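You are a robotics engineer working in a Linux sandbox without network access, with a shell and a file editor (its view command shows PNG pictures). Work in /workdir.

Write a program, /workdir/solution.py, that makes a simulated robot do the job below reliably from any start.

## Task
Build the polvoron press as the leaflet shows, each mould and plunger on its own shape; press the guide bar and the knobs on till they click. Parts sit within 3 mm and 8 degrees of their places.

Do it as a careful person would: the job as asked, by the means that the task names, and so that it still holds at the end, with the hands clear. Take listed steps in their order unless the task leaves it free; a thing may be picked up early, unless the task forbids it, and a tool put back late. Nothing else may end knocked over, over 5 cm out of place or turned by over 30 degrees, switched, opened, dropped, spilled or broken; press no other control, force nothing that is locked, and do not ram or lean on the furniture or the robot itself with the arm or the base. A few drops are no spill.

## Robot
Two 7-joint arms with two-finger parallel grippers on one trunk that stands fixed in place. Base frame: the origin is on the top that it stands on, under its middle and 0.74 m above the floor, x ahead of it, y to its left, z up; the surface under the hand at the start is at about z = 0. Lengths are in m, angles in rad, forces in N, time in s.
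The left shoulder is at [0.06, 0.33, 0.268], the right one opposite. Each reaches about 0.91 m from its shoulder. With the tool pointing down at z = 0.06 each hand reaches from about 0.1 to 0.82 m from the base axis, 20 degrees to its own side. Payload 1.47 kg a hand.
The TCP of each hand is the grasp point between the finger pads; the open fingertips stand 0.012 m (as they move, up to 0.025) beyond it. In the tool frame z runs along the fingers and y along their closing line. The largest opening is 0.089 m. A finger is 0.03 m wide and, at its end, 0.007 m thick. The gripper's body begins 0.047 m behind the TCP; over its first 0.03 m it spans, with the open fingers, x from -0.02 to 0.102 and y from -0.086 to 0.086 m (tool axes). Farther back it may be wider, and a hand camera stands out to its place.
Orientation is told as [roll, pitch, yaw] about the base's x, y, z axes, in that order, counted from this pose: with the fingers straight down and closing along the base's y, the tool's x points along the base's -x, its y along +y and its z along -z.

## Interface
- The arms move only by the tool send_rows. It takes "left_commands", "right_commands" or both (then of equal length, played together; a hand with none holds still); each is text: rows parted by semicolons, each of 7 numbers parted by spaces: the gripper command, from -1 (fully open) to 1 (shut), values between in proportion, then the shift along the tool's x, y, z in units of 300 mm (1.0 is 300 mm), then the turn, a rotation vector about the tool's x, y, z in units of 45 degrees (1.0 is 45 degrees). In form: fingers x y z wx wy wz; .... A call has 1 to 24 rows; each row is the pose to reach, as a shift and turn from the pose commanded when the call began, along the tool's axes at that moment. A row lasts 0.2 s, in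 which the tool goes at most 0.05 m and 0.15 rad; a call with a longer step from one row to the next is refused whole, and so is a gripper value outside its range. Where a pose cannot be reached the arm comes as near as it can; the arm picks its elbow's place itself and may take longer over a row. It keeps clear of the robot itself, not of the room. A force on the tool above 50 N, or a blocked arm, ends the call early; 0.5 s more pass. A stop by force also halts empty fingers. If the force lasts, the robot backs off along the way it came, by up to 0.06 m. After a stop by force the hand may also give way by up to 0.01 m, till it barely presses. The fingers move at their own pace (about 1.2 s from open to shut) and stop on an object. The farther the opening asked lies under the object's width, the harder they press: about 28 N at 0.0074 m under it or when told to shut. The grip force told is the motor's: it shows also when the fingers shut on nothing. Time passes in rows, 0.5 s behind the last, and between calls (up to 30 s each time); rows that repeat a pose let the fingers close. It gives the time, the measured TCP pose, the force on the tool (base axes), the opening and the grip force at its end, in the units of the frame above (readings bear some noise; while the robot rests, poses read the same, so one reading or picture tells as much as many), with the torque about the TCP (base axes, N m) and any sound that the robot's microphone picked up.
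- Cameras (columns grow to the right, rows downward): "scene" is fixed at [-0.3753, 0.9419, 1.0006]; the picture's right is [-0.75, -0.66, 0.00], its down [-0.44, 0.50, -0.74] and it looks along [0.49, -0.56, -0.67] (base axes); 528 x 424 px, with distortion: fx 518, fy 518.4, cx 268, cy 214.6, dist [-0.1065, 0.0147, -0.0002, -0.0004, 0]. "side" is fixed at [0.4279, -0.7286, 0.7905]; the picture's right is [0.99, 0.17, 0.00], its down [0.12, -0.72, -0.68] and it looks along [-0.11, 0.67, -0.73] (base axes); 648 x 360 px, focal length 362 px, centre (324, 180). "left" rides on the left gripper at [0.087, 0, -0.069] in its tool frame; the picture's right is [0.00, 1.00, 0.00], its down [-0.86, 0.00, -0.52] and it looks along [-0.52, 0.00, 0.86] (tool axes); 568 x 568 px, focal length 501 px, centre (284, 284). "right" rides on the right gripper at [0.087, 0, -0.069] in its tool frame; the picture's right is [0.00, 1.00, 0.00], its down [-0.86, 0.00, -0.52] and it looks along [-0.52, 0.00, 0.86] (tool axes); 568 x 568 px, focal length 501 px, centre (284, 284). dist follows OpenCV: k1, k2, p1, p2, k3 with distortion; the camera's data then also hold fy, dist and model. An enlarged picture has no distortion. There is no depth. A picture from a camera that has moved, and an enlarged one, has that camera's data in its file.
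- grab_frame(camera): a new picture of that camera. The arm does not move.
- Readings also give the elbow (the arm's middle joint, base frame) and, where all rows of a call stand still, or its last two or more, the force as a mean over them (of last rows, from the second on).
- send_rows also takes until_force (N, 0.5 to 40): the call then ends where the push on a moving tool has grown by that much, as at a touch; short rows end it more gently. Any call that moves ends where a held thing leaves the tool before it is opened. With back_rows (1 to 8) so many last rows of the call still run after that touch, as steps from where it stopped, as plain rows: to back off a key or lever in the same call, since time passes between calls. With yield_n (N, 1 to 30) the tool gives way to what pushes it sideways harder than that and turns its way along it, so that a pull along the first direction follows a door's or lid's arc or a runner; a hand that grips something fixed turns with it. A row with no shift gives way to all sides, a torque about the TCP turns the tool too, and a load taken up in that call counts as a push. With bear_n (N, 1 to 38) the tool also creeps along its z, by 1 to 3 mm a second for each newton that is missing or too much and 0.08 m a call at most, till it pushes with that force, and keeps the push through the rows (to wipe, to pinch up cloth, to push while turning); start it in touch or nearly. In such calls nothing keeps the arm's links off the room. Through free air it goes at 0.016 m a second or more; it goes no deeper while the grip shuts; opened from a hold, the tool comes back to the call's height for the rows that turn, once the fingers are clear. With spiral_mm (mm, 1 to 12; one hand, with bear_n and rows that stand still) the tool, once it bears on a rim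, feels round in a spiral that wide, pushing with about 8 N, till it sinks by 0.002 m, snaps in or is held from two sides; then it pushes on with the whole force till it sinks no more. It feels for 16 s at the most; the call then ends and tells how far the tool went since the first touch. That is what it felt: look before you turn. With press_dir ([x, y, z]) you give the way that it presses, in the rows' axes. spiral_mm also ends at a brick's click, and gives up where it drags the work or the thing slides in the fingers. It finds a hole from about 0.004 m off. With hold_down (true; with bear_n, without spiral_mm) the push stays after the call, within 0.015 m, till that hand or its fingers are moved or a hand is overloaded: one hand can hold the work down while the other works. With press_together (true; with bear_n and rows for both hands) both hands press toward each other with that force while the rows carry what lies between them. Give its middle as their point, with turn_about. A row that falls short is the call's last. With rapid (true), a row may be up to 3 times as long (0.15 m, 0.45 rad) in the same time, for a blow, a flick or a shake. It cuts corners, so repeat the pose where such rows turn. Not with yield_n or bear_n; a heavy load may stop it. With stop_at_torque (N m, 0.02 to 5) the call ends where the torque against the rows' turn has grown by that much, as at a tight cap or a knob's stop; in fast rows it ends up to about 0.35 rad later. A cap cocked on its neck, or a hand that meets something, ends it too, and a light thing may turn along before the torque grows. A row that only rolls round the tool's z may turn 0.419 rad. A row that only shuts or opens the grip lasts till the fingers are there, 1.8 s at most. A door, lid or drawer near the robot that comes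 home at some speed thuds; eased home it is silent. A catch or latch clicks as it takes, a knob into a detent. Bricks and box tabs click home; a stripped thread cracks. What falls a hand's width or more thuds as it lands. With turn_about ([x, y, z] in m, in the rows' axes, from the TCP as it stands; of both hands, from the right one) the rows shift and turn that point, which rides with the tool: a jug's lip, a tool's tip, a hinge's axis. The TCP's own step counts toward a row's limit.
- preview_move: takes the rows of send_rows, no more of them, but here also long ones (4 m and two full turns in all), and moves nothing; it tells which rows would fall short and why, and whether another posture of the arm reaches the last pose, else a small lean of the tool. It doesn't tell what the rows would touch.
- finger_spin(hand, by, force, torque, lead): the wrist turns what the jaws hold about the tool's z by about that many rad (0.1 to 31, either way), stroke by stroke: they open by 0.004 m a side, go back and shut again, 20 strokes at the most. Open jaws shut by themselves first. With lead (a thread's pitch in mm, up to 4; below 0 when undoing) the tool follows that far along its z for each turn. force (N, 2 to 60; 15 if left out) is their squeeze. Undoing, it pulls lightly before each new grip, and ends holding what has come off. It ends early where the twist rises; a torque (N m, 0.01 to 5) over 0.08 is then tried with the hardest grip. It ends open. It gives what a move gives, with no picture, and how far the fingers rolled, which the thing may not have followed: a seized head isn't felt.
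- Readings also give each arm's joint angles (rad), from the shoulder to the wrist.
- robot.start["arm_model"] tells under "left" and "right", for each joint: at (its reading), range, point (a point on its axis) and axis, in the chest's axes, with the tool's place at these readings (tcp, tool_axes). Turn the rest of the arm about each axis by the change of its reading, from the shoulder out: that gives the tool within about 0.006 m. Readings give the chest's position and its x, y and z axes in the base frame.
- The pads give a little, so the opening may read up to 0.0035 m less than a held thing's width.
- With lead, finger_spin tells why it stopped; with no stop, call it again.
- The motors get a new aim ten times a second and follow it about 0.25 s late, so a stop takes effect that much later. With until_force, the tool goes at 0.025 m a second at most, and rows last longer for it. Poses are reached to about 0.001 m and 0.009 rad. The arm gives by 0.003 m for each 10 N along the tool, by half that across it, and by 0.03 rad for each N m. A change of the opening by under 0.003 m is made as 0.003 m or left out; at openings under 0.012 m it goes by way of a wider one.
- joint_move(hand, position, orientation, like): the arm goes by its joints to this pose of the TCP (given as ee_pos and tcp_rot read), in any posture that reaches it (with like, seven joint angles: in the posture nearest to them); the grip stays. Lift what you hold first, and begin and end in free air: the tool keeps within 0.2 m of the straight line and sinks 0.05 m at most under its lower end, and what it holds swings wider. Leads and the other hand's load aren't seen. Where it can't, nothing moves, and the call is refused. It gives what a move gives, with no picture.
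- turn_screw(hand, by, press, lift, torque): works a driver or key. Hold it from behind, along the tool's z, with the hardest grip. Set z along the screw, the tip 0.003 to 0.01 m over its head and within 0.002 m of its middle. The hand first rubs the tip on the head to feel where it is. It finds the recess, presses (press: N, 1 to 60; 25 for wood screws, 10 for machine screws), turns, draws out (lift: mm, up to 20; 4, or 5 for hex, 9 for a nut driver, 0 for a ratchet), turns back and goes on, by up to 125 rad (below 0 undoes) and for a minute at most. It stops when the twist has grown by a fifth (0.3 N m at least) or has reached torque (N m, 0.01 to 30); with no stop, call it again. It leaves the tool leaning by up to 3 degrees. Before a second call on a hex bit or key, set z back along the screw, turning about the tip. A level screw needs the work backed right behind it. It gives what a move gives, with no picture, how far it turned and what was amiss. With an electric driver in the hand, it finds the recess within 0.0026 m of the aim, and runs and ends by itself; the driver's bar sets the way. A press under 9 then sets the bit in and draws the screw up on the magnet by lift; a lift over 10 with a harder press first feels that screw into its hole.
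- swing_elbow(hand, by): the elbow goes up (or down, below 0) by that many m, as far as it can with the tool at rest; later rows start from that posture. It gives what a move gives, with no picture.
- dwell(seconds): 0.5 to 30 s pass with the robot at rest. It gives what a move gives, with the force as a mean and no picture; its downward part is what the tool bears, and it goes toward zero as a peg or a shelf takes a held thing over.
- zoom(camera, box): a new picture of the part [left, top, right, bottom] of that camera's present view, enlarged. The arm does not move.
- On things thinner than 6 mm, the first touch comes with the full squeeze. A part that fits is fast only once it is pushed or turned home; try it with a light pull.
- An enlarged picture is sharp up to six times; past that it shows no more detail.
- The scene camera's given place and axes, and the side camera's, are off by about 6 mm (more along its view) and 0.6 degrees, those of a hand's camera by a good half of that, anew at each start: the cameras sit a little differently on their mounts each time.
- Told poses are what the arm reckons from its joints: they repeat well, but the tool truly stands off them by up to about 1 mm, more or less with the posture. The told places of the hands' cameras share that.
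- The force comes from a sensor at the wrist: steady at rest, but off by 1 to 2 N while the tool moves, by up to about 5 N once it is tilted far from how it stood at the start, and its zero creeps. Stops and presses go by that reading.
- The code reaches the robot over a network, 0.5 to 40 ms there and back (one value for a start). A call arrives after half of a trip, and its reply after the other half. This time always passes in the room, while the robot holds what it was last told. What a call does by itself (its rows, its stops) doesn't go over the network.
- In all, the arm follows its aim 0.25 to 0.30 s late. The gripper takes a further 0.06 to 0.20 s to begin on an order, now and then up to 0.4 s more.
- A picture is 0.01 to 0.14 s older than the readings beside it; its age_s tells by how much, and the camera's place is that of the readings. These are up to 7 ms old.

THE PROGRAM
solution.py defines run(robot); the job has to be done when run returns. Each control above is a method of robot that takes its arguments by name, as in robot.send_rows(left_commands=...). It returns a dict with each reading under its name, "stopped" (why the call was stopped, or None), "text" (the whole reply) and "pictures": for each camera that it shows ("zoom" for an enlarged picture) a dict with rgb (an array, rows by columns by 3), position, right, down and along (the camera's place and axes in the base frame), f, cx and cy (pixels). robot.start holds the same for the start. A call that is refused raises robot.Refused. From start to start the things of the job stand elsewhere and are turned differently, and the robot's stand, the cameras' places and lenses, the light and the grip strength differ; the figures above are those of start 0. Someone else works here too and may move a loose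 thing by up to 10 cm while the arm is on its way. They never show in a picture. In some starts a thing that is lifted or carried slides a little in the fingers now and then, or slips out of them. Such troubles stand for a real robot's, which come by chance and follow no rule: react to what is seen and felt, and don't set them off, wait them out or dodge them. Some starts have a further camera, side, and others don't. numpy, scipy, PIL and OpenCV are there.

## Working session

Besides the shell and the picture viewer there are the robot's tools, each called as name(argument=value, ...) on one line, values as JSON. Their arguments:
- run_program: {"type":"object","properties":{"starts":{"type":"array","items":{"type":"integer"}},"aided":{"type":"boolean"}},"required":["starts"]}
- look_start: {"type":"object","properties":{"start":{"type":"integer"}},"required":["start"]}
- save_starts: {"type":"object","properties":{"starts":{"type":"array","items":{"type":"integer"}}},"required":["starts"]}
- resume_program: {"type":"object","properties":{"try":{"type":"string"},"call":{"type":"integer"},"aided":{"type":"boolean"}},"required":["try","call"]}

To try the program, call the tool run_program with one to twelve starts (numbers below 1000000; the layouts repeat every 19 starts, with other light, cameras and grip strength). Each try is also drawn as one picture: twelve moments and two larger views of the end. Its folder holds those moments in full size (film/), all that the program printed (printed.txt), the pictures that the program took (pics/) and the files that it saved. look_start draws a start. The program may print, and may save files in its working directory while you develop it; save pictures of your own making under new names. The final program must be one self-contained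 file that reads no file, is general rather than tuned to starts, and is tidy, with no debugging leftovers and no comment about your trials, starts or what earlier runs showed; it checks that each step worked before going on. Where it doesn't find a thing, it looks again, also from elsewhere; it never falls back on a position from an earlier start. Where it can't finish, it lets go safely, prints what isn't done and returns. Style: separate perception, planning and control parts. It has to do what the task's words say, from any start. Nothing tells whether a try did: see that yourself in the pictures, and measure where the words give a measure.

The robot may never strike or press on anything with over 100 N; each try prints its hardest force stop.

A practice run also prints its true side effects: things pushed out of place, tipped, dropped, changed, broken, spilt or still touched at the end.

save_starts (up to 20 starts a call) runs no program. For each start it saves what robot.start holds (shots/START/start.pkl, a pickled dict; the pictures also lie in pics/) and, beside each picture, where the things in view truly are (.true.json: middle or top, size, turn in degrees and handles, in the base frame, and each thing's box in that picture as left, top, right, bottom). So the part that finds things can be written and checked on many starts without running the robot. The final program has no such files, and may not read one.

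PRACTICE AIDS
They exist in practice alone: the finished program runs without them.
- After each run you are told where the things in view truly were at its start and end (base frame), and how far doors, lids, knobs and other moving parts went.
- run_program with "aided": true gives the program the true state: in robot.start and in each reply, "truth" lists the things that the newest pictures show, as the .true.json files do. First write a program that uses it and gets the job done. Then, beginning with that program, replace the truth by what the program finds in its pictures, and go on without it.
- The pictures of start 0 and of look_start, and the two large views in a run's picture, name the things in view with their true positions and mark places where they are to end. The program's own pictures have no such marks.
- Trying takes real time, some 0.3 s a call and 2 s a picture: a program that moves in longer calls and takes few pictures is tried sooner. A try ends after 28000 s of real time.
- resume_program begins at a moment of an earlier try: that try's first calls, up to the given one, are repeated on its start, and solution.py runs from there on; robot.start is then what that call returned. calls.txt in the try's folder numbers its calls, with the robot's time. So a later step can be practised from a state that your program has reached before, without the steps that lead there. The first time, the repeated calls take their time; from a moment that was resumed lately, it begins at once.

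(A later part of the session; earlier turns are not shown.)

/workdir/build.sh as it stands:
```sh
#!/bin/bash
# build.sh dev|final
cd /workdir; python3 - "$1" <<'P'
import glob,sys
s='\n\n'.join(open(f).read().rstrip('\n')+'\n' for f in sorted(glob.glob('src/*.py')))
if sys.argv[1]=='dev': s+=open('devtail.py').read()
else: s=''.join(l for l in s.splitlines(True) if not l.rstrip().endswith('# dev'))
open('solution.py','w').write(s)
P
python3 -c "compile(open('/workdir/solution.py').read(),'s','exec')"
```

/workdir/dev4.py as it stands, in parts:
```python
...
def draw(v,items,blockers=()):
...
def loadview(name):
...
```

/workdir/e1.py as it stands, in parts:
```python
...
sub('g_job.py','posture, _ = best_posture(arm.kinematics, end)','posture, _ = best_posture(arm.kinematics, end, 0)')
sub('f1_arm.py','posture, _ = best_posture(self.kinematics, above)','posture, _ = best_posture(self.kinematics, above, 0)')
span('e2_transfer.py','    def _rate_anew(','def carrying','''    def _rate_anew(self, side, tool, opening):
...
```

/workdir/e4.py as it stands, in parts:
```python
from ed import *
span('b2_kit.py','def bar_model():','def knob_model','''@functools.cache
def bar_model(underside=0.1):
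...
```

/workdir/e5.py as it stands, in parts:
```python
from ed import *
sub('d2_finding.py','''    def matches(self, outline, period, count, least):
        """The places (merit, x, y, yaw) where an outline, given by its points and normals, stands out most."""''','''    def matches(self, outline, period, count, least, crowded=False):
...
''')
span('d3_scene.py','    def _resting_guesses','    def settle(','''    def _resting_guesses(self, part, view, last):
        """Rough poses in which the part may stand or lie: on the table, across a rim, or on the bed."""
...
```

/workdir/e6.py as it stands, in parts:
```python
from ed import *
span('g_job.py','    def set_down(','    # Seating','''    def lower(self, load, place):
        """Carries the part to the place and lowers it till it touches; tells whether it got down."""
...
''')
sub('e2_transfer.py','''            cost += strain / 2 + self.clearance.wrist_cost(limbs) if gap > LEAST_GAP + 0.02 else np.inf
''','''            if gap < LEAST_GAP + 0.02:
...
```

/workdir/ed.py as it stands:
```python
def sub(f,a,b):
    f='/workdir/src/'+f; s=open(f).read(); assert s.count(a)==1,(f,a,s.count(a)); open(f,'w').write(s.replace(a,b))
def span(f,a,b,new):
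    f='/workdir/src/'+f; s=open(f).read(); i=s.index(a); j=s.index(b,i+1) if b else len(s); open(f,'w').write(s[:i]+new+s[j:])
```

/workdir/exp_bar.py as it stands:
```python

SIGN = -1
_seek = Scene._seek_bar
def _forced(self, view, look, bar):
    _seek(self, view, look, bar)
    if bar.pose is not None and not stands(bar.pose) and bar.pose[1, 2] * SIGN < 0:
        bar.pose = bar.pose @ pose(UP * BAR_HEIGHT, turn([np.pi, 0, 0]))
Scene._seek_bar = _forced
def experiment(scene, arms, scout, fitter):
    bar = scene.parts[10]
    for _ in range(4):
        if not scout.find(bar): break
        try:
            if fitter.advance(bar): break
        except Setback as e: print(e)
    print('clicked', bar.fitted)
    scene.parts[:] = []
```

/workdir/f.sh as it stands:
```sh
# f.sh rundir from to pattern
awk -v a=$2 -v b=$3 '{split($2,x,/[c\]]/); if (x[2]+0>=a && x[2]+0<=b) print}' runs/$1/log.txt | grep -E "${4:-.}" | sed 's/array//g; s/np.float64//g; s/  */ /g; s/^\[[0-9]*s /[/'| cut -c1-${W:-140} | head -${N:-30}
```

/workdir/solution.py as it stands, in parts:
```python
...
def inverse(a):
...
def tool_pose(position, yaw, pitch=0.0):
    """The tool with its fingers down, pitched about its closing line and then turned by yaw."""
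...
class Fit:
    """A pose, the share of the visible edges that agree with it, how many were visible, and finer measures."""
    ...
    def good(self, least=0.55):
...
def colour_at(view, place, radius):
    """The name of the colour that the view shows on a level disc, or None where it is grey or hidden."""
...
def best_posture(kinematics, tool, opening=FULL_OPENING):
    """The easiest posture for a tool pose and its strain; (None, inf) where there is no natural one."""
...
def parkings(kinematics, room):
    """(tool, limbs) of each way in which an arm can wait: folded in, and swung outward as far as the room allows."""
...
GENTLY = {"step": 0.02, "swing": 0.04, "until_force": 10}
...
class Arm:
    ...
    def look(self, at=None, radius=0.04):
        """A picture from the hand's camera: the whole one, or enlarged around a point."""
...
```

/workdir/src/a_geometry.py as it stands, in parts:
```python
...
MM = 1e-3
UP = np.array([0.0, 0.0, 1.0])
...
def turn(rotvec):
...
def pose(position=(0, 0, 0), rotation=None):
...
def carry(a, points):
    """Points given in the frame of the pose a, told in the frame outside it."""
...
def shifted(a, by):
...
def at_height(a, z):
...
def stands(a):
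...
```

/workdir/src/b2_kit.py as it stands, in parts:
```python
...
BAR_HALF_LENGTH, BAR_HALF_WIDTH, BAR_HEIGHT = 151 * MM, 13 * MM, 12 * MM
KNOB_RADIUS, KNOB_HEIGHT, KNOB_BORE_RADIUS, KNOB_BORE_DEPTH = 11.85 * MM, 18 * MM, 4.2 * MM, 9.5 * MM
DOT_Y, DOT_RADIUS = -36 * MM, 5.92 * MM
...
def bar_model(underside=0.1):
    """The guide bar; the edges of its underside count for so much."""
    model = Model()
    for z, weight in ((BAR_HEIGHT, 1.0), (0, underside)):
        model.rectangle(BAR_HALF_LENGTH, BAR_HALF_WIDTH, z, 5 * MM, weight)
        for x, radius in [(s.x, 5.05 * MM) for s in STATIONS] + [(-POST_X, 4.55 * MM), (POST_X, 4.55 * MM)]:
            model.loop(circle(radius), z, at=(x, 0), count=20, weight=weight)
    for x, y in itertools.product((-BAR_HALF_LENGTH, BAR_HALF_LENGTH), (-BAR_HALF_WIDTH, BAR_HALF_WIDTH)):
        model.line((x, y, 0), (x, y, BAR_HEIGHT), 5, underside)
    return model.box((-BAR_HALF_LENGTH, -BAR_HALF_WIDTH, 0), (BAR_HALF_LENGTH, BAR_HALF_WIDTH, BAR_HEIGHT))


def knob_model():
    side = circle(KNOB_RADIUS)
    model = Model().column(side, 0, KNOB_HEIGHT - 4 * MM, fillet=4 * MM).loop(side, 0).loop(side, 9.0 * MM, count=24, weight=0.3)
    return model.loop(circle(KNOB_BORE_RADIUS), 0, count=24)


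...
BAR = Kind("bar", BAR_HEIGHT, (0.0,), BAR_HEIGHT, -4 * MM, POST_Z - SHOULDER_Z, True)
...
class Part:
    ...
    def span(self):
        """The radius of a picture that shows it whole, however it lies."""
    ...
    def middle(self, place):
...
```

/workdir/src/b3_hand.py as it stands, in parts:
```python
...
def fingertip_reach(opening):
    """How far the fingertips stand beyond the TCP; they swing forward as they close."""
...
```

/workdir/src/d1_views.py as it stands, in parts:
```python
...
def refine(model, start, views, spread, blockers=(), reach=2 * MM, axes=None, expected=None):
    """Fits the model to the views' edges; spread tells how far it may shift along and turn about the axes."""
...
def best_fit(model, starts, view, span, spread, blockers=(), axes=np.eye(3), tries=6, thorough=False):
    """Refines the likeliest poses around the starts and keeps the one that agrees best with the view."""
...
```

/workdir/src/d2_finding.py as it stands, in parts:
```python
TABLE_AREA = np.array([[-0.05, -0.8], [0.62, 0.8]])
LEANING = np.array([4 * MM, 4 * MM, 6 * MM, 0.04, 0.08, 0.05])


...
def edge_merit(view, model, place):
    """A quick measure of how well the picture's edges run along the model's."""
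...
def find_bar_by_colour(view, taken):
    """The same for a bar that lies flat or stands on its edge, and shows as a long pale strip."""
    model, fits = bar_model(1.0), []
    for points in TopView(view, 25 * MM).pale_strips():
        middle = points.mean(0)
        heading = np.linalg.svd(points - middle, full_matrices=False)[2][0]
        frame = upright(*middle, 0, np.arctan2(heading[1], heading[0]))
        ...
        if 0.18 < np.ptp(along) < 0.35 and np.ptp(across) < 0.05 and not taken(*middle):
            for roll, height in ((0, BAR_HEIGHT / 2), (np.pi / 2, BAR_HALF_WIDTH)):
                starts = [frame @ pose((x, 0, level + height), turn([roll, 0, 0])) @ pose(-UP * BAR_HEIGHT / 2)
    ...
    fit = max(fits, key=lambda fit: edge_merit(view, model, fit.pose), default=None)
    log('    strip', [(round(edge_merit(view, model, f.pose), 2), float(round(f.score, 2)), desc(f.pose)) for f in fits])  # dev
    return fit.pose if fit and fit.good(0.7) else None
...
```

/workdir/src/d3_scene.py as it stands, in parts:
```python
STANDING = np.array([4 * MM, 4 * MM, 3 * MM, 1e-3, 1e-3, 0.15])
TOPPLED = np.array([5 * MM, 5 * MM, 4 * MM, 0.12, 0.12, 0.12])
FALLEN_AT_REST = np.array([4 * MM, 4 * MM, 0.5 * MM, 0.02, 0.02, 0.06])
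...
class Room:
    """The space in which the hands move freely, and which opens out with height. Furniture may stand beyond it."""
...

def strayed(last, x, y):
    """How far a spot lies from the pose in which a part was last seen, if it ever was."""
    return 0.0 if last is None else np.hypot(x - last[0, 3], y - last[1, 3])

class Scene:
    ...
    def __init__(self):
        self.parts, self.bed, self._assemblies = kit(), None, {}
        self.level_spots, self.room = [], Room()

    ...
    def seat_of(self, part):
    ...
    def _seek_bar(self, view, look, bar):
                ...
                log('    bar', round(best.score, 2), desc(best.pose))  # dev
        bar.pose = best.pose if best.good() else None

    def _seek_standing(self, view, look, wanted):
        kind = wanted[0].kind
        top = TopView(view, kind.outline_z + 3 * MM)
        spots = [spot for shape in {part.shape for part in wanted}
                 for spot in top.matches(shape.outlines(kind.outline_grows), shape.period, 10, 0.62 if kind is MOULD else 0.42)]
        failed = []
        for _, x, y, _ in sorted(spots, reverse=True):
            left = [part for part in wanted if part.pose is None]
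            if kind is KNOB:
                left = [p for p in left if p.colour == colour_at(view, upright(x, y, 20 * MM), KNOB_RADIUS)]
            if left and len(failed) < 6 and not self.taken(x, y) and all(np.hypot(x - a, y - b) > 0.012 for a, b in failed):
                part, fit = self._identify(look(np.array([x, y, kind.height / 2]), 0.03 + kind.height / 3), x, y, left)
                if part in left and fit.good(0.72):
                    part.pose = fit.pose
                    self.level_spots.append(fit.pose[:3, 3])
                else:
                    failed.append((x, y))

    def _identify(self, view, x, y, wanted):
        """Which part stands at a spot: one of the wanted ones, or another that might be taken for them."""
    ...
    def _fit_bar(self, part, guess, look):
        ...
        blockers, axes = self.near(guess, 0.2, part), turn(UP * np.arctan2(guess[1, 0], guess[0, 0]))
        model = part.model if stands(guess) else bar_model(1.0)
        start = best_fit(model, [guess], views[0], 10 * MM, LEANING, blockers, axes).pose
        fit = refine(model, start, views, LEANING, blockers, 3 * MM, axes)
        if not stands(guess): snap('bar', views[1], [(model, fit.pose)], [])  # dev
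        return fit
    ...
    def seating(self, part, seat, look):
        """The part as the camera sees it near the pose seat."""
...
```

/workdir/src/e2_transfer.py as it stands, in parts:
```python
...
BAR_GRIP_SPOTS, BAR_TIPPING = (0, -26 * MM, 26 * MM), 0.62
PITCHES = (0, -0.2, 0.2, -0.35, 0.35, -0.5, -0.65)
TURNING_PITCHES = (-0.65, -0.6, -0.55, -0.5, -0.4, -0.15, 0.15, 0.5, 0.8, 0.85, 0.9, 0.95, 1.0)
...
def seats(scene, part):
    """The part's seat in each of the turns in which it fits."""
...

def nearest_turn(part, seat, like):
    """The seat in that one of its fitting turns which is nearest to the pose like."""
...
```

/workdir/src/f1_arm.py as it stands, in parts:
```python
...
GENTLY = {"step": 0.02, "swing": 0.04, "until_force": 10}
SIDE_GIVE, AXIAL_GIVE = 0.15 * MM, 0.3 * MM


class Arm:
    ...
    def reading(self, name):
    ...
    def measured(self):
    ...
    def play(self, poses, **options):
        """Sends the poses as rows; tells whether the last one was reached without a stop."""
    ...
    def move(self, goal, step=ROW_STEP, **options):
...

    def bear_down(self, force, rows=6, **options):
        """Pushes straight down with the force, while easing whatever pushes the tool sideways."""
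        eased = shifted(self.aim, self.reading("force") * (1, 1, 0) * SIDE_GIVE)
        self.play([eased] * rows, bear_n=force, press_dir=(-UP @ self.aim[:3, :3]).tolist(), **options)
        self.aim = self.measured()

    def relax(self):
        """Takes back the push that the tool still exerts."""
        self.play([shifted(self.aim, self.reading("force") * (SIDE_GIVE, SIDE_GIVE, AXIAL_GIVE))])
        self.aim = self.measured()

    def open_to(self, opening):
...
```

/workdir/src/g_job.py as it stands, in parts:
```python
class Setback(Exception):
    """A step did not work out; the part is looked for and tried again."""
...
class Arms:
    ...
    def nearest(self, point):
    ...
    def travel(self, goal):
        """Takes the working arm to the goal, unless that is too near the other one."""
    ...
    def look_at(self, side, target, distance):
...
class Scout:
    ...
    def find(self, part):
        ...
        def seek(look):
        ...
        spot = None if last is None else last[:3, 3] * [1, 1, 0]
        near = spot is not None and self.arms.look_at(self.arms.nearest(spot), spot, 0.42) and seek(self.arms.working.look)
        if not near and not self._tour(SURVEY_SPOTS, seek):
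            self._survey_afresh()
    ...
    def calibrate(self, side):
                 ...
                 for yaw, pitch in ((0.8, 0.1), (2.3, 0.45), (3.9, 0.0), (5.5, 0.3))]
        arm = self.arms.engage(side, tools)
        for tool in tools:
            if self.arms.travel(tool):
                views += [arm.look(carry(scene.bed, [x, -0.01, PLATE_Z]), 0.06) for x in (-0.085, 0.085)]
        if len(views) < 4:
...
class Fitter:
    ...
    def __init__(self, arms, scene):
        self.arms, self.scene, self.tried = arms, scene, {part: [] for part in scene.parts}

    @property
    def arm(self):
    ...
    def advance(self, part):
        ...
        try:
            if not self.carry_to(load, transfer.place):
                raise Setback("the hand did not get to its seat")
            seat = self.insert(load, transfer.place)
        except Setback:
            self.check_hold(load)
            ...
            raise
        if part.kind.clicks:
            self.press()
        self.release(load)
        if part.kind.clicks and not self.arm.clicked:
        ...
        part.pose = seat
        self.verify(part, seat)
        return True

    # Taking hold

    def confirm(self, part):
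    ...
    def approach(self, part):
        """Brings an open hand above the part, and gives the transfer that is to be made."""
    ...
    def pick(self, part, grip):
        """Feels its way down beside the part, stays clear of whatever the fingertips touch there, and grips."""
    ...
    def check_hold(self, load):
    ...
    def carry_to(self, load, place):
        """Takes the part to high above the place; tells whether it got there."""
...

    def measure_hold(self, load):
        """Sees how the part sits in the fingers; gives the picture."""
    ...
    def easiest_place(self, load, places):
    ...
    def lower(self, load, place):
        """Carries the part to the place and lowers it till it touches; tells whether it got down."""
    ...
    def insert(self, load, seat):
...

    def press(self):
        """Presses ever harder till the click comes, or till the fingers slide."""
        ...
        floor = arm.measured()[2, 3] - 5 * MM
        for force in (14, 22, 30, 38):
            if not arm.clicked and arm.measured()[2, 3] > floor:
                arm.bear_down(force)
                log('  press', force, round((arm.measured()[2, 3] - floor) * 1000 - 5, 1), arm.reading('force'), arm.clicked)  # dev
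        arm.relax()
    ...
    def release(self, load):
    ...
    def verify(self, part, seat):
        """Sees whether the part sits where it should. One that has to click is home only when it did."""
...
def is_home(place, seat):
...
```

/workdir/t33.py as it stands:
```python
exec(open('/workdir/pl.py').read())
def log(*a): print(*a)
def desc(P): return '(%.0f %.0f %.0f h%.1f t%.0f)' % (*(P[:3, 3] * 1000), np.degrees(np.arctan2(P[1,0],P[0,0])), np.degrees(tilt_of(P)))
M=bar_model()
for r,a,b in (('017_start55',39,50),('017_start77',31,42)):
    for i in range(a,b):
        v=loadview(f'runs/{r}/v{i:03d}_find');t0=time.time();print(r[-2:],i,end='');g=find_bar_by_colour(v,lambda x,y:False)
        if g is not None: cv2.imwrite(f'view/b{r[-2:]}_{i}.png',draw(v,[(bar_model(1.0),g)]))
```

View /workdir/view/a.png

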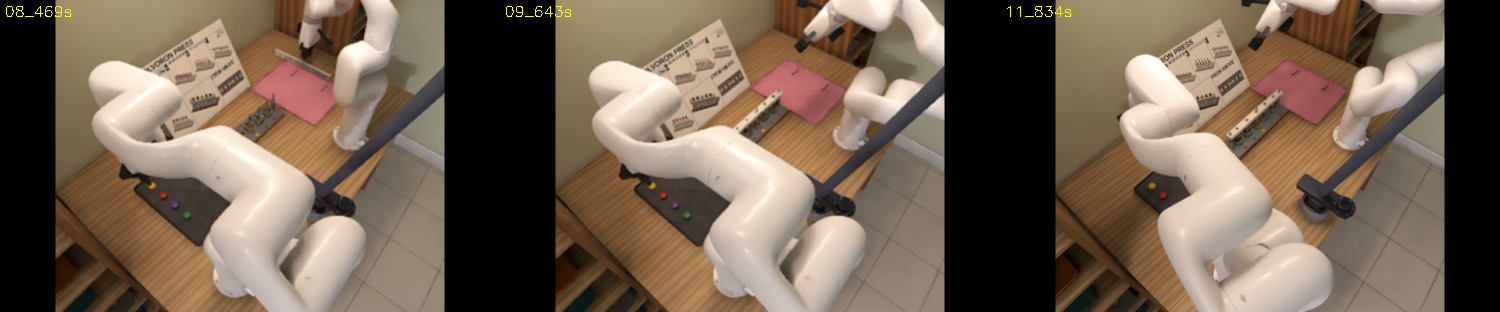

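```bash
cd /workdir && cat > e7.py <<'E'
from ed import *
sub('b2_kit.py','5, underside)\n','5, 8 * underside ** 2)\n')
sub('g_job.py','''        arm = self.arm
        arm.open_to(0)
        for x in (26''','''        arm = self.arm
        arm.move(at_height(arm.aim, max(arm.aim[2, 3], seat[2, 3] + part.kind.height + 0.04 + fingertip_reach(0))))
        arm.open_to(0)
        for x in (26''')
sub('g_job.py','''        for force in (14, 22, 30, 38):
            if not arm.clicked and arm.measured()[2, 3] > floor:
                arm.bear_down(force)
''','''        for force in forces:
            if not arm.clicked and arm.measured()[2, 3] > floor:
                arm.bear_down(force)
''')
sub('g_job.py','    def press(self):','    def press(self, forces):')
sub('g_job.py','''        if part.kind.clicks:
            self.press()''','''        if part.kind.clicks:
            self.press((14, 22, 30))''')
sub('g_job.py','                self.press()\n','                self.press((22, 30, 38, 45))\n')
span('f1_arm.py','    def bear_down(','    def relax','''    def bear_down(self, force, rows=6, **options):
        """Pushes straight down with the force, while easing whatever pushes the tool sideways."""
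        eased = shifted(self.aim, self.reading("force") * (1, 1, 0) * SIDE_GIVE)
        if force <= MOST_BEARING:
            self.play([eased] * rows, bear_n=force, press_dir=(-UP @ self.aim[:3, :3]).tolist(), **options)
        else:
            self.play([shifted(eased, -UP * min(force - self.reading("force")[2], 10) * AXIAL_GIVE)] * rows)
        self.aim = self.measured()

''')
sub('f1_arm.py','SIDE_GIVE, AXIAL_GIVE = 0.15 * MM, 0.3 * MM\n','SIDE_GIVE, AXIAL_GIVE, MOST_BEARING = 0.15 * MM, 0.3 * MM, 38\n')
E
python3 e7.py; cat > t38.py <<'E'
exec(open('/workdir/t33.py').read().split('M=bar')[0])
for r in ('018_start55','018_start74','017_start55','017_start77'):
    for f in sorted(glob.glob(f'runs/{r}/v*_find.pkl'))[:4]:
        print(r,f[-13:-9],end='');find_bar_by_colour(loadview(f[:-4]),lambda x,y:False)
E
python3 t38.py | grep -v '\[\]' | cut -c1-130; for s in 55 74; do python3 -c "import json;print(json.load(open('runs/018_start$s/pics/000_left.json'))['f'])"; done
```

```text
018_start55 v032    strip [(0.32, 0.61, '(434 -562 -2 h-0.2 t0)'), (0.57, 0.92, '(441 -563 30 h-0.2 t90)')]
018_start55 v038    strip [(0.52, 0.97, '(236 -135 1 h89.7 t2)'), (0.34, 0.66, '(223 -138 12 h89.7 t91)')]
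018_start74 v032    strip [(0.29, 0.67, '(442 -561 4 h-0.2 t1)'), (0.52, 0.94, '(443 -562 29 h-0.2 t90)')]
018_start74 v037    strip [(0.25, 0.71, '(436 -575 8 h179.8 t1)'), (0.53, 0.95, '(443 -574 29 h179.8 t90)')]
018_start74 v043    strip [(0.49, 1.0, '(238 -95 1 h90.2 t2)'), (0.31, 0.7, '(225 -91 13 h90.1 t91)')]
017_start55 v011    strip [(0.16, 0.6, '(549 -4 18 h90.0 t1)'), (0.17, 0.5, '(533 -4 27 h92.0 t90)')]
017_start55 v040    strip [(0.22, 0.48, '(373 76 12 h1.4 t2)'), (0.22, 0.4, '(344 87 13 h1.2 t89)')]
017_start77 v031    strip [(0.26, 0.49, '(400 -521 -2 h23.4 t3)'), (0.57, 0.91, '(393 -527 29 h23.2 t91)')]
017_start77 v032    strip [(0.23, 0.63, '(402 -541 1 h22.8 t8)'), (0.38, 0.99, '(393 -526 29 h23.1 t90)')]
501.4
501.4
```

```bash
cd /workdir && cat > t39.py <<'E'
exec(open('/workdir/t33.py').read().split('M=bar')[0])
v=loadview('runs/018_start74/v032_find');g=find_bar_by_colour(v,lambda x,y:False);M=bar_model(1.0)
print(v.camera[:3,3],v.camera[:3,2])
for dz in range(-20,5,4):
    mid=carry(g,UP*6*MM);d=mid-v.camera[:3,3];p=shifted(g,d/d[2]*dz*MM)
    f=best_fit(M,[p],v,12*MM,LEANING,tries=8,thorough=True);print(desc(p),desc(f.pose),round(f.score,2),round(f.rank,2),round(f.evenness,2),round(edge_merit(v,M,f.pose),2))
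cv2.imwrite('view/a.png',cv2.resize(draw(v,[(M,g)]),None,fx=1.5,fy=1.5))
E
python3 t39.py; sed -n 215,239p src/d1_views.py
```

```text
    strip [(0.29, 0.67, '(442 -561 4 h-0.2 t1)'), (0.52, 0.94, '(443 -562 29 h-0.2 t90)')]
[ 0.437 -0.575  0.414] [ 0.001  0.006 -1.   ]
(443 -561 9 h-0.2 t90) (439 -562 14 h-0.2 t90) 0.97 0.79 0.96 0.59
(443 -561 13 h-0.2 t90) (441 -562 24 h-0.2 t90) 0.91 0.8 0.57 0.54
(443 -562 17 h-0.2 t90) (440 -562 24 h-0.2 t90) 0.91 0.81 0.57 0.54
(443 -562 21 h-0.2 t90) (443 -562 29 h-0.2 t90) 0.94 0.84 0.77 0.52
(443 -562 25 h-0.2 t90) (442 -562 26 h-0.2 t90) 0.91 0.81 0.56 0.54
(443 -562 29 h-0.2 t90) (443 -562 30 h-0.2 t90) 0.94 0.84 0.77 0.52
(443 -562 33 h-0.2 t90) (444 -562 32 h-0.2 t90) 0.92 0.82 0.75 0.52
def search(model, starts, view, span, blockers=(), axes=np.eye(3)):
    """Slides each start pose over the first two axes; gives the poses where edges agree most, the best first."""
    size, step = float(view.pixel_size(carry(starts[0], model.points.mean(0)))), max(0.8 * MM, span / 20)
    field = view.direction_field(int(np.clip(np.round(np.log2(0.3 * MM / size)), 0, 3)), max(0.6, 0.55 * step / size))
    line = spaced(-span, span, step)
    shifts = np.stack(np.meshgrid(line, line), -1).reshape(-1, 2) @ axes[:, :2].T
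    results = []
    for start in starts:
        points, normals, weights = visible_edges(view, model, start, blockers)
        if len(points) >= 6:
            found = cv2.remap(field, view.project(points + shifts[:, None]).astype(np.float32), None, cv2.INTER_LINEAR)
            merit = np.einsum("gpc,pc->g", found, doubled(normals) * weights[:, None]) / (weights.sum() + 5)
            peaks = np.flatnonzero(merit >= ndimage.maximum_filter(merit.reshape(len(line), -1), 3).ravel())
            results += [(merit[i], shifted(start, shifts[i])) for i in peaks[np.argsort(-merit[peaks])[:3]]]
    return [place for _, place in sorted(results, key=lambda result: -result[0])]


def best_fit(model, starts, view, span, spread, blockers=(), axes=np.eye(3), tries=6, thorough=False):
    """Refines the likeliest poses around the starts and keeps the one that agrees best with the view."""
    best = Fit(starts[0])
    for start in search(model, starts, view, span, blockers, axes)[:tries]:
        best = best_of([best, refine(model, start, [view], spread, blockers, axes=axes)])
        if best.score > 0.93 and not thorough:
            break
    return best
```

View /workdir/view/a.png

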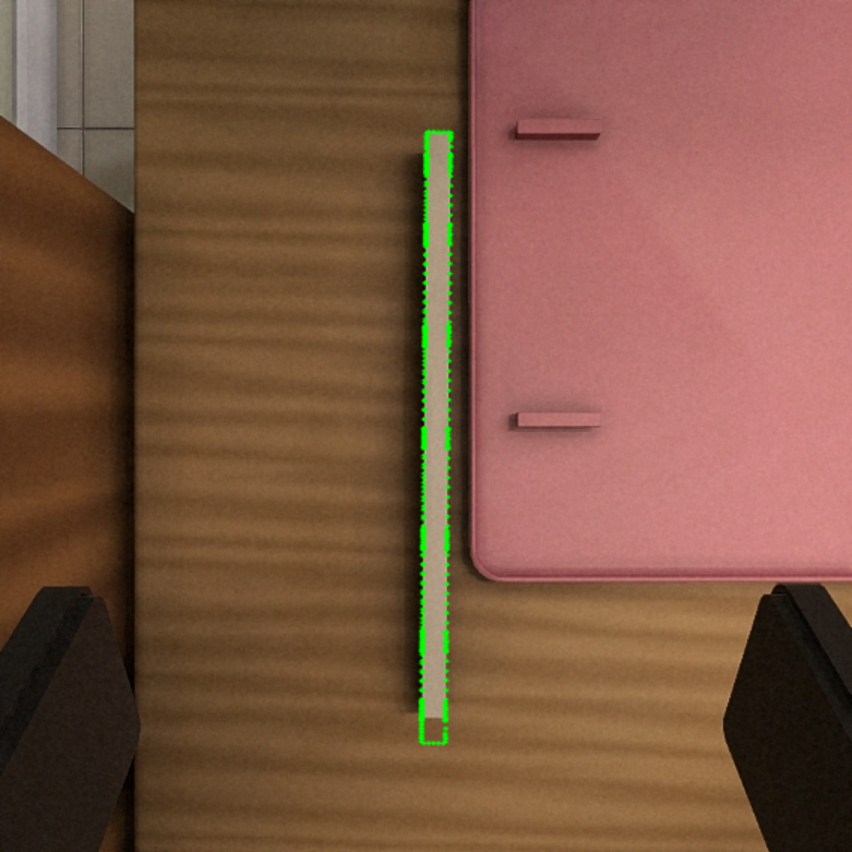

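```bash
cd /workdir && cat > e8.py <<'E'
from ed import *
span('d2_finding.py','            for roll, height in ((0, BAR','    log(','''            rests = ((0, BAR_HEIGHT / 2), (np.pi / 2, BAR_HALF_WIDTH))
            for (roll, height), level in itertools.product(rests, np.array([0, 5, 10, 15]) * MM):
                starts = [frame @ pose((x, 0, level + height), turn([roll, 0, 0])) @ pose(-UP * BAR_HEIGHT / 2)
                          for x in (along.min() + BAR_HALF_LENGTH, along.max() - BAR_HALF_LENGTH)]
                fits.append(best_fit(model, starts, view, 14 * MM, BAR_AT_REST, axes=frame[:3, :3], thorough=True))
    fit = max(fits, key=lambda fit: edge_merit(view, model, fit.pose) + 0.3 * fit.evenness, default=None)
''')
sub('d2_finding.py','desc(f.pose)) for f in fits])','desc(f.pose)) for f in [fit] if f])')
sub('d2_finding.py','LEANING = np.array([4 * MM, 4 * MM, 6 * MM, 0.04, 0.08, 0.05])\n','BAR_AT_REST = np.array([4 * MM, 4 * MM, 0.5 * MM, 0.03, 0.02, 0.05])\n')
sub('d3_scene.py','TOPPLED = ','LEANING = np.array([4 * MM, 4 * MM, 6 * MM, 0.04, 0.08, 0.05])\nTOPPLED = ')
sub('d3_scene.py','''        model = part.model if stands(guess) else bar_model(1.0)
        start = best_fit(model, [guess], views[0], 10 * MM, LEANING, blockers, axes).pose
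        fit = refine(model, start, views, LEANING, blockers, 3 * MM, axes)
''','''        model, spread = (part.model, LEANING) if stands(guess) else (bar_model(1.0), BAR_AT_REST)
        start = best_fit(model, [guess], views[0], 10 * MM, spread, blockers, axes).pose
        if not stands(guess):
            start = shifted(start, axes[:, 0] * (axes[:, 0] @ (guess - start)[:3, 3]))
        fit = refine(model, start, views, spread, blockers, 3 * MM, axes)
''')
E
python3 e8.py; python3 t38.py | grep -v '\[\]' | cut -c1-130;  python3 t33.py | grep -v '\[\]' | cut -c1-130; for s in 55 74; do python3 -c "
import cv2;print(cv2.imread('runs/018_start$s/pics/000_left.png').mean())"; done
```

```text
018_start55 v032    strip [(0.62, 0.87, '(436 -563 14 h-0.2 t90)')]
018_start55 v038    strip [(0.53, 0.98, '(236 -135 0 h89.7 t1)')]
018_start74 v032    strip [(0.59, 1.0, '(437 -562 13 h-0.2 t90)')]
018_start74 v037    strip [(0.58, 0.98, '(437 -574 14 h179.8 t90)')]
018_start74 v043    strip [(0.5, 1.0, '(238 -95 0 h90.2 t2)')]
017_start55 v011    strip [(0.17, 0.59, '(552 -4 10 h90.3 t0)')]
017_start55 v040    strip [(0.21, 0.42, '(343 89 18 h0.7 t89)')]
017_start77 v031    strip [(0.57, 0.91, '(393 -527 29 h23.2 t91)')]
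017_start77 v032    strip [(0.38, 1.0, '(393 -527 28 h22.9 t90)')]
55 40    strip [(0.21, 0.42, '(343 89 18 h0.7 t89)')]
55 42    strip [(0.55, 0.88, '(435 -575 18 h179.0 t89)')]
55 45    strip [(0.22, 0.54, '(322 -111 18 h89.0 t88)')]
77 31    strip [(0.57, 0.91, '(393 -527 29 h23.2 t91)')]
77 32    strip [(0.38, 1.0, '(393 -527 28 h22.9 t90)')]
77 35    strip [(0.43, 0.81, '(392 -527 28 h23.2 t91)')]
77 41    strip [(0.26, 0.6, '(393 -526 23 h21.9 t90)')]
62.32499752033327
90.24718971103617
```

```bash
cd /workdir && ./build.sh dev; python3 - <<'E'
s=open('exp_bar.py').read().split('def experiment')[0]
s+='''
def experiment(scene, arms, scout, fitter):
    global SIGN
    SIGN = 1 if arms.working.robot.start["pictures"]["left"]["rgb"].mean() < 75 else -1
    log('SIGN', SIGN)
'''
open('solution.py','a').write(s)
E
```

```text
(no output)
```

run_program(starts=[55,74], aided=true)

```text
start 55: the program ran to its end; ended at 885 s after 774 calls; force stops 0; side effects: none; picture: runs/020_start55/film.png
truly, at the start (base frame, m): press bed middle [0.366, -0.109, 0.055], turned -91.0 degrees; round mould middle [0.461, 0.228, 0.016], turned 78.0 degrees; round plunger middle [0.306, -0.402, 0.043], turned -130.0 degrees; square mould middle [0.233, 0.23, 0.016], turned 164.0 degrees; square plunger middle [0.304, -0.325, 0.043], turned -93.0 degrees; oval mould middle [0.473, 0.046, 0.012], turned -115.0 degrees; oval plunger middle [0.222, -0.362, 0.043], turned -49.0 degrees; triangular mould middle [0.243, 0.141, 0.016], turned -97.0 degrees; triangular plunger middle [0.259, -0.241, 0.039], turned 103.0 degrees; six-sided mould middle [0.49, 0.115, 0.016], turned -171.0 degrees; six-sided plunger middle [0.39, -0.397, 0.043], turned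 -159.0 degrees; red knob middle [0.411, 0.288, 0.014], turned -90.0 degrees; blue knob middle [0.056, 0.215, 0.01], turned -101.0 degrees; yellow knob middle [0.467, 0.288, 0.014], turned -90.0 degrees; green knob middle [0.299, 0.288, 0.014], turned -90.0 degrees; purple knob middle [0.355, 0.288, 0.014], turned -90.0 degrees
truly, at the end (base frame, m): press bed middle [0.365, -0.109, 0.055], turned -91.0 degrees; round mould middle [0.366, -0.005, 0.032], turned 45.0 degrees; round plunger middle [0.367, -0.005, 0.064], turned -70.0 degrees; square mould middle [0.366, -0.057, 0.032], turned 179.0 degrees; square plunger middle [0.366, -0.057, 0.064], turned -91.0 degrees; oval mould middle [0.365, -0.108, 0.032], turned -91.0 degrees; oval plunger middle [0.366, -0.108, 0.064], turned 89.0 degrees; triangular mould middle [0.369, -0.161, 0.032], turned -91.0 degrees; triangular plunger middle [0.363, -0.164, 0.064], turned 149.0 degrees; six-sided mould middle [0.364, -0.213, 0.032], turned 149.0 degrees; six-sided plunger middle [0.364, -0.213, 0.064], turned -151.0 degrees; red knob middle [0.411, 0.288, 0.014], turned -90.0 degrees; blue knob middle [0.056, 0.215, 0.01], turned -101.0 degrees; yellow knob middle [0.467, 0.288, 0.014], turned -90.0 degrees; green knob middle [0.299, 0.288, 0.014], turned -90.0 degrees; purple knob middle [0.355, 0.288, 0.014], turned -90.0 degrees
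The square mould: it is not where it was.
The guide bar: it slipped out of the fingers.
Not fitted: guide bar, yellow knob, purple knob, red knob, green knob, blue knob.

start 74: the program ran to its end; ended at 737 s after 621 calls; force stops 0; side effects: none; picture: runs/020_start74/film.png
truly, at the start (base frame, m): press bed middle [0.366, -0.109, 0.055], turned -91.0 degrees; round mould middle [0.461, 0.228, 0.016], turned 78.0 degrees; round plunger middle [0.306, -0.402, 0.043], turned -130.0 degrees; square mould middle [0.233, 0.23, 0.016], turned 164.0 degrees; square plunger middle [0.304, -0.325, 0.043], turned -93.0 degrees; oval mould middle [0.473, 0.046, 0.012], turned -115.0 degrees; oval plunger middle [0.222, -0.362, 0.043], turned -49.0 degrees; triangular mould middle [0.243, 0.141, 0.016], turned -97.0 degrees; triangular plunger middle [0.259, -0.241, 0.039], turned 103.0 degrees; six-sided mould middle [0.49, 0.115, 0.016], turned -171.0 degrees; six-sided plunger middle [0.39, -0.397, 0.043], turned -159.0 degrees; red knob middle [0.411, 0.288, 0.014], turned -90.0 degrees; blue knob middle [0.056, 0.215, 0.01], turned -101.0 degrees; yellow knob middle [0.467, 0.288, 0.014], turned -90.0 degrees; green knob middle [0.299, 0.288, 0.014], turned -90.0 degrees; purple knob middle [0.355, 0.288, 0.014], turned -90.0 degrees
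truly, at the end (base frame, m): press bed middle [0.366, -0.109, 0.055], turned -91.0 degrees; round mould middle [0.367, -0.005, 0.032], turned 45.0 degrees; round plunger middle [0.367, -0.004, 0.064], turned -71.0 degrees; square mould middle [0.367, -0.057, 0.032], turned 89.0 degrees; square plunger middle [0.367, -0.057, 0.064], turned -92.0 degrees; oval mould middle [0.366, -0.109, 0.032], turned -92.0 degrees; oval plunger middle [0.366, -0.109, 0.064], turned -93.0 degrees; triangular mould middle [0.369, -0.161, 0.032], turned -91.0 degrees; triangular plunger middle [0.363, -0.164, 0.064], turned 148.0 degrees; six-sided mould middle [0.365, -0.213, 0.032], turned 149.0 degrees; six-sided plunger middle [0.365, -0.213, 0.064], turned -152.0 degrees; red knob middle [0.367, -0.004, 0.103], turned -136.0 degrees; blue knob middle [0.367, -0.057, 0.103], turned -74.0 degrees; yellow knob middle [0.366, -0.109, 0.103], turned -135.0 degrees; green knob middle [0.365, -0.161, 0.103], turned -137.0 degrees; purple knob middle [0.365, -0.213, 0.103], turned -136.0 degrees
The press is built.
```

```bash
cd /workdir && for s in 55 74; do echo == $s; awk '/SIGN/{print} /fitted square plunger/{f=1} f' runs/020_start$s/log.txt | grep -E "SIGN|plan guide|set down|press|SETB|fitted guide|seated|bar " | sed 's/array//g; s/np.float64//g; s/  */ /g; s/^\[[0-9]*s /[/' | cut -c1-120 | awk '!/press (14|22|30) .*False/' | head -$([ $s = 55 ] && echo 26 || echo 8); done
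```

```text
== 55
[c87] SIGN 1
[c410] bar 0.84 (435.5 -574.7 13.4 y179.3 t89.4)
[c410] plan guide bar right 2.23 (435.5 -574.7 13.4 y179.3 t89.4) 180.0 -90.0 pitch [0.01 0. ] (231.7 -107.7 10.6 y-90.4
[c432] set down (230.8 -107.2 12.0 y-90.3 t54.2) [-0.4 0.1 0.4]
[c443] bar 1.0 (238.0 -108.2 0.1 y-90.3 t0.7)
[c443] plan guide bar right 1.2 (238.0 -108.2 0.1 y-90.3 t0.7) -90.0 -90.0 pitch [0. 0.] (366.8 -108.5 68.4 y-90.4 t0.0)
[c483] press 38 -0.3 [-10.6 -5. 36.4] False
[c484] press 45 -0.3 [-10.8 -6.5 42.1] False
[c491] press 38 -0.4 [-10.4 -7.2 39.2] False
[c492] press 45 -0.4 [-7.1 -5.5 38.9] False
[c497] seated 0.83 126 (0.0 -0.3 -0.3 y-0.0 t0.5)
[c497] fitted guide bar False
[c497] plan guide bar right 1.52 (365.3 -109.5 68.4 y-90.4 t0.5) -90.0 -90.0 pitch [0.01 0. ] (365.7 -109.4 68.7 y-90.4 
[c540] press 38 -0.4 [-9.8 -6.3 38.3] False
[c541] press 45 -0.4 [-8.9 -6.7 41.6] False
[c546] seated 0.84 126 (0.3 -0.6 -0.5 y-0.1 t0.5)
[c546] fitted guide bar False
[c546] plan guide bar left 4.56 (364.5 -110.0 68.6 y-90.3 t0.5) 90.0 90.0 pitch [-0.01 0. ] (365.1 -109.7 69.1 y-90.3 t0
[c565] SETBACK guide bar it slipped out of the fingers
== 74
[c84] SIGN -1
[c381] bar 0.84 (436.6 -561.3 13.3 y0.4 t90.4)
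[c381] plan guide bar right 2.68 (436.6 -561.3 13.3 y0.4 t90.4) 180.0 -91.0 pitch [0.01 0. ] (501.5 -109.8 10.6 y89.4 t5
[c403] set down (501.5 -109.5 9.9 y89.3 t54.3) [0.4 0. 0.7]
[c414] bar 1.0 (497.5 -112.5 0.2 y-90.2 t0.8)
[c414] plan guide bar right 1.39 (497.5 -112.5 0.2 y-90.2 t0.8) -90.0 -91.0 pitch [-0. 0.] (366.3 -108.4 68.0 y-90.6 t0.
[c454] press 30 -1.2 [-10.8 -6.6 31.9] True
[c457] fitted guide bar True
```

```bash
cd /workdir && N=14 W=150 ./f.sh 020_start55 547 575; F=$(ls runs/020_start55/*_find.png | tail -23 | head -3); python3 mg.py 3 500 $F
```

```text
[c554] confirm 0.96 (364.1 -110.4 69.7 y-90.3 t2.9)
[c559] confirm 0.92 (364.4 -110.4 68.8 y-90.3 t0.9)
[c561] down [0. 0. 0.] [ 0. 0. -3.24] [-0.3 0.2 0.5]
[c563] grip 0.026 0.026 27.8 [-2.3 0.1 0.6]
[c564] stop send_rows stopped in row 2 (left hand): the held thing left the tool; the commanded pose is now the measured one
[c564] * send_rows {'stopped in row 2 (left hand)': 'the held thing left the tool; the commanded pose is now the measured one'}
[c565] SETBACK guide bar it slipped out of the fingers
[c572] strip []
```

View /workdir/view/a.png

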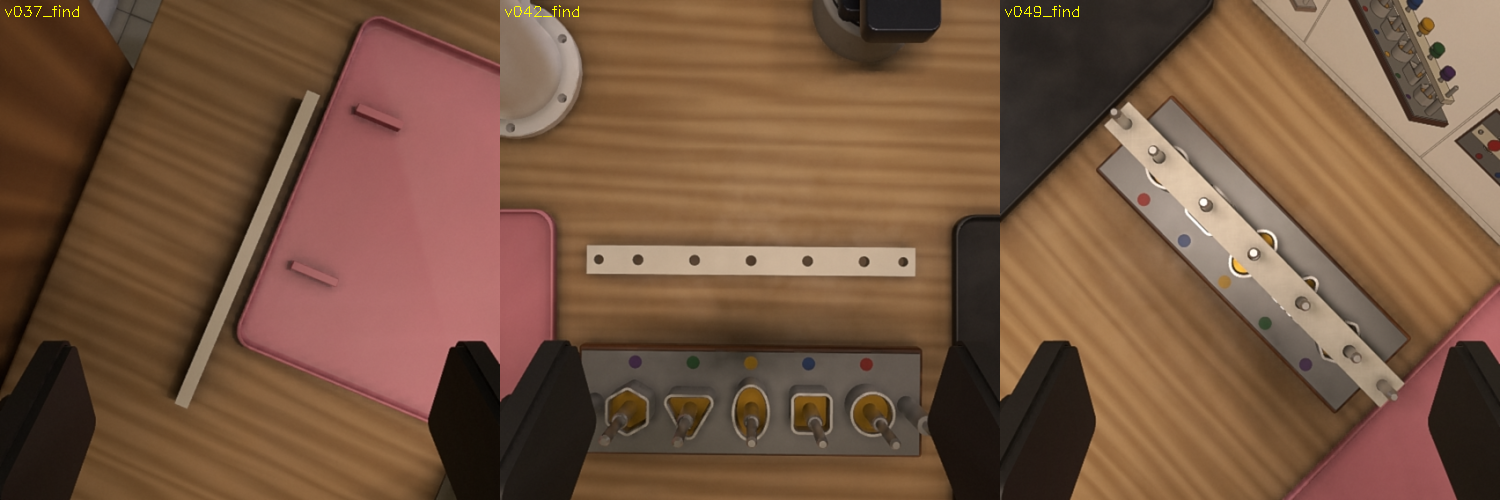

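```bash
cd /workdir && cat > e9.py <<'E'
from ed import *
sub('b2_kit.py','''def knob_model():''','''BAR_OVERTURNED = pose(UP * BAR_HEIGHT, turn([np.pi, 0, 0]))


def knob_model():''')
sub('b2_kit.py','''BAR_OVERTURNED = pose(UP * BAR_HEIGHT, turn([np.pi, 0, 0]))


''','')
sub('b2_kit.py','KNOB_RADIUS, KNOB_HEIGHT,','BAR_OVERTURNED = pose(UP * BAR_HEIGHT, turn([np.pi, 0, 0]))\nKNOB_RADIUS, KNOB_HEIGHT,')
sub('d3_scene.py','''        bar.pose = best.pose if best.good() else None

''','''        bar.pose = best.pose if best.good() else None
        if best.good() and not stands(bar.pose):
            self._tell_bar_top(bar)
        elif best.good():
            self.bar_lay_at = bar.pose

    def _tell_bar_top(self, bar):
        """The broad faces look alike. A bar on its edge most likely has its top toward the side to which it fell."""
        fell_from = self.bed if self.bar_lay_at is None else self.bar_lay_at
        if bar.pose[:2, 2] @ (bar.middle(bar.pose)[:2] - fell_from[:2, 3]) < 0:
            bar.pose = bar.pose @ BAR_OVERTURNED

    def seek_on_seat(self, part, look, last):
        """Tells whether a part that was last seen over its seat has come down onto it."""
        seat = nearest_turn(part, self.seat_of(part), last)
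        fit = self.seating(part, seat, look) if strayed(last, *seat[:2, 3]) < 0.02 else Fit(seat)
        coloured = not part.colour or colour_at(look(), pose(part.middle(fit.pose)), KNOB_RADIUS) == part.colour
        part.pose = fit.pose if fit.good(0.75) and coloured else None
        return part.pose is not None

''')
sub('d3_scene.py','self.level_spots, self.room = [], Room()','self.level_spots, self.room, self.bar_lay_at = [], Room(), None')
s=open('src/e2_transfer.py').read();i=s.index('def nearest_turn');nt=s[i:];open('src/e2_transfer.py','w').write(s[:i]+'''def plan_handover(giver, taker, hold):
    """The tool poses in which one hand holds the bar out sideways and the other takes it from its underside,
    and how that one then holds it. None if the arms cannot meet so."""
    options, held_at = [], inverse(hold)[0, 3]
    for x, roll, aside, yaw in itertools.product((0.3, 0.37), np.arange(8) * np.pi / 4, (-1, 1), (0, np.pi)):
        bar = pose((x, 0, 0.38), turn([-giver.outward * np.pi / 2, 0, 0]) @ turn(UP * roll))
        spot = held_at + aside * HANDS_APART
        grip = tool_pose((spot, 0, BAR.fingertip_z), yaw) @ pose((0, 0, -fingertip_reach(2 * BAR_HALF_WIDTH)))
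        giving, taking = bar @ inverse(hold), bar @ BAR_OVERTURNED @ grip
        strain = sum(best_posture(arm, tool @ back)[1] for arm, tool in ((giver, giving), (taker, taking))
                     for back in (np.eye(4), DRAWN_BACK))
        options.append((strain + 50 * abs(spot), giving, taking, inverse(grip)))
    strain, *plan = min(options, key=lambda option: option[0])
    return plan if strain < np.inf else None
''')
sub('d3_scene.py','def strayed(',nt+'\n\ndef strayed(')
sub('e2_transfer.py','PITCHES = (0,','HANDS_APART, DRAWN_BACK = 52 * MM, pose((0, 0, -0.12))\nPITCHES = (0,')

sub('g_job.py','''        near = spot is not None and self.arms.look_at(self.arms.nearest(spot), spot, 0.42) and seek(self.arms.working.look)
''','''        near = (spot is not None and self.arms.look_at(self.arms.nearest(spot), spot, 0.42)
                and (scene.seek_on_seat(part, self.arms.working.look, last) or seek(self.arms.working.look)))
''')
sub('g_job.py','''        self.arms, self.scene, self.tried = arms, scene, {part: [] for part in scene.parts}
''','''        self.arms, self.scene, self.tried = arms, scene, {part: [] for part in scene.parts}
        self.bar_upside_down = False
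''')
span('g_job.py','''        try:
            if not self.carry_to(load, transfer.place):''','        except Setback:','''        try:
            seat = transfer.place
            if part.kind is BAR and self.bar_upside_down:
                self.turn_over(load)
                seat = self.easiest_place(load, seats(self.scene, part))
            if seat is None or not self.carry_to(load, seat):
                raise Setback("the hand did not get to its seat")
            seat = self.insert(load, seat)
''')
sub('g_job.py','''        self.verify(part, seat)
        return True
''','''        self.verify(part, seat)
        if part.kind is BAR:
            self.bar_upside_down = not part.fitted and is_home(part.pose, seat)
        return True
''')
sub('g_job.py','''    def measure_hold(self, load):''','''    def turn_over(self, load):
        """Passes the bar to the other hand, which takes it from its underside and then is the working one."""
        giver, taker, room = self.arm, self.arms.idle, self.scene.room
        giver.move(at_height(giver.aim, 0.33))
        self.measure_hold(load)
        plan = plan_handover(giver.kinematics, taker.kinematics, load.hold)
        if plan is None:
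            raise Setback("the hands cannot meet to turn it over")
        giving, taking, hold = plan
        taker.open_to(load.width + 20 * MM)
        met = (taker.travel(taking @ DRAWN_BACK, room) and giver.travel(giving @ DRAWN_BACK, room)
               and giver.move(giving) and giver.holds and taker.move(taking, **GENTLY))
        if met:
            taker.open_to(0)
        passed = met and abs(taker.opening - load.width) < 2.5 * MM
        log('  handover', met, passed, taker.opening, taker.reading('force'), desc(giving), desc(taking))  # dev
        keeper, other = (taker, giver) if passed else (giver, taker)
        if passed:
            load.hold, self.bar_upside_down = hold, False
        other.open_to(load.width + 20 * MM)
        for arm in (other, keeper):
            arm.move(arm.aim @ DRAWN_BACK)
        other.travel(parkings(other.kinematics, room)[0][0], room)
        self.arms.working = keeper
        keeper.travel(tool_pose((0.33, 0.12 * keeper.kinematics.outward, 0.35), np.pi), room)
        self.check_hold(load)
        if not passed:
            raise Setback("the other hand did not get it")

    def measure_hold(self, load):''')
E
python3 e9.py; cat > exp_bar.py <<'E'

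def experiment(scene, arms, scout, fitter):
    bar = scene.parts[10]
    try:
        transfer = fitter.approach(bar); load = fitter.pick(bar, transfer.grip)
        for _ in range(2):
            fitter.turn_over(load); fitter.measure_hold(load)
        fitter.lower(load, bar.pose); fitter.release(load)
    except Setback as e: print(e)
    scene.parts[:] = []
E
./build.sh dev; cat exp_bar.py >> solution.py
```

```text
(no output)
```

run_program(starts=[48], aided=true)

```text
start 48: the program ran to its end; ended at 183 s after 139 calls; force stops 0; side effects: none; picture: runs/021_start48/film.png
truly, at the start (base frame, m): press bed middle [0.328, -0.226, 0.055], turned 176.0 degrees; round mould middle [0.43, 0.009, 0.016], turned -122.0 degrees; round plunger middle [0.302, -0.493, 0.043], turned 170.0 degrees; square mould middle [0.297, 0.09, 0.016], turned 147.0 degrees; square plunger middle [0.352, -0.429, 0.043], turned 122.0 degrees; oval mould middle [0.225, 0.111, 0.016], turned 128.0 degrees; oval plunger middle [0.212, -0.464, 0.043], turned -133.0 degrees; triangular mould middle [0.407, 0.119, 0.016], turned -119.0 degrees; triangular plunger middle [0.418, -0.466, 0.043], turned 46.0 degrees; six-sided mould middle [0.353, 0.014, 0.016], turned -25.0 degrees; six-sided plunger middle [0.485, -0.346, 0.039], turned -76.0 degrees; red knob middle [0.411, 0.188, 0.014], turned -90.0 degrees; blue knob middle [0.085, 0.197, 0.01], turned 80.0 degrees; yellow knob middle [0.467, 0.188, 0.014], turned -90.0 degrees; green knob middle [0.299, 0.188, 0.014], turned -90.0 degrees; purple knob middle [0.355, 0.188, 0.014], turned -90.0 degrees
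truly, at the end (base frame, m): press bed middle [0.328, -0.226, 0.055], turned 176.0 degrees; round mould middle [0.43, 0.009, 0.016], turned -122.0 degrees; round plunger middle [0.302, -0.493, 0.043], turned 170.0 degrees; square mould middle [0.297, 0.09, 0.016], turned 147.0 degrees; square plunger middle [0.352, -0.429, 0.043], turned 122.0 degrees; oval mould middle [0.225, 0.111, 0.016], turned 128.0 degrees; oval plunger middle [0.212, -0.464, 0.043], turned -133.0 degrees; triangular mould middle [0.407, 0.119, 0.016], turned -119.0 degrees; triangular plunger middle [0.418, -0.466, 0.043], turned 46.0 degrees; six-sided mould middle [0.353, 0.014, 0.016], turned -25.0 degrees; six-sided plunger middle [0.485, -0.346, 0.039], turned -76.0 degrees; red knob middle [0.411, 0.188, 0.014], turned -90.0 degrees; blue knob middle [0.085, 0.197, 0.01], turned 80.0 degrees; yellow knob middle [0.467, 0.188, 0.014], turned -90.0 degrees; green knob middle [0.299, 0.188, 0.014], turned -90.0 degrees; purple knob middle [0.355, 0.188, 0.014], turned -90.0 degrees
The press is built.
```

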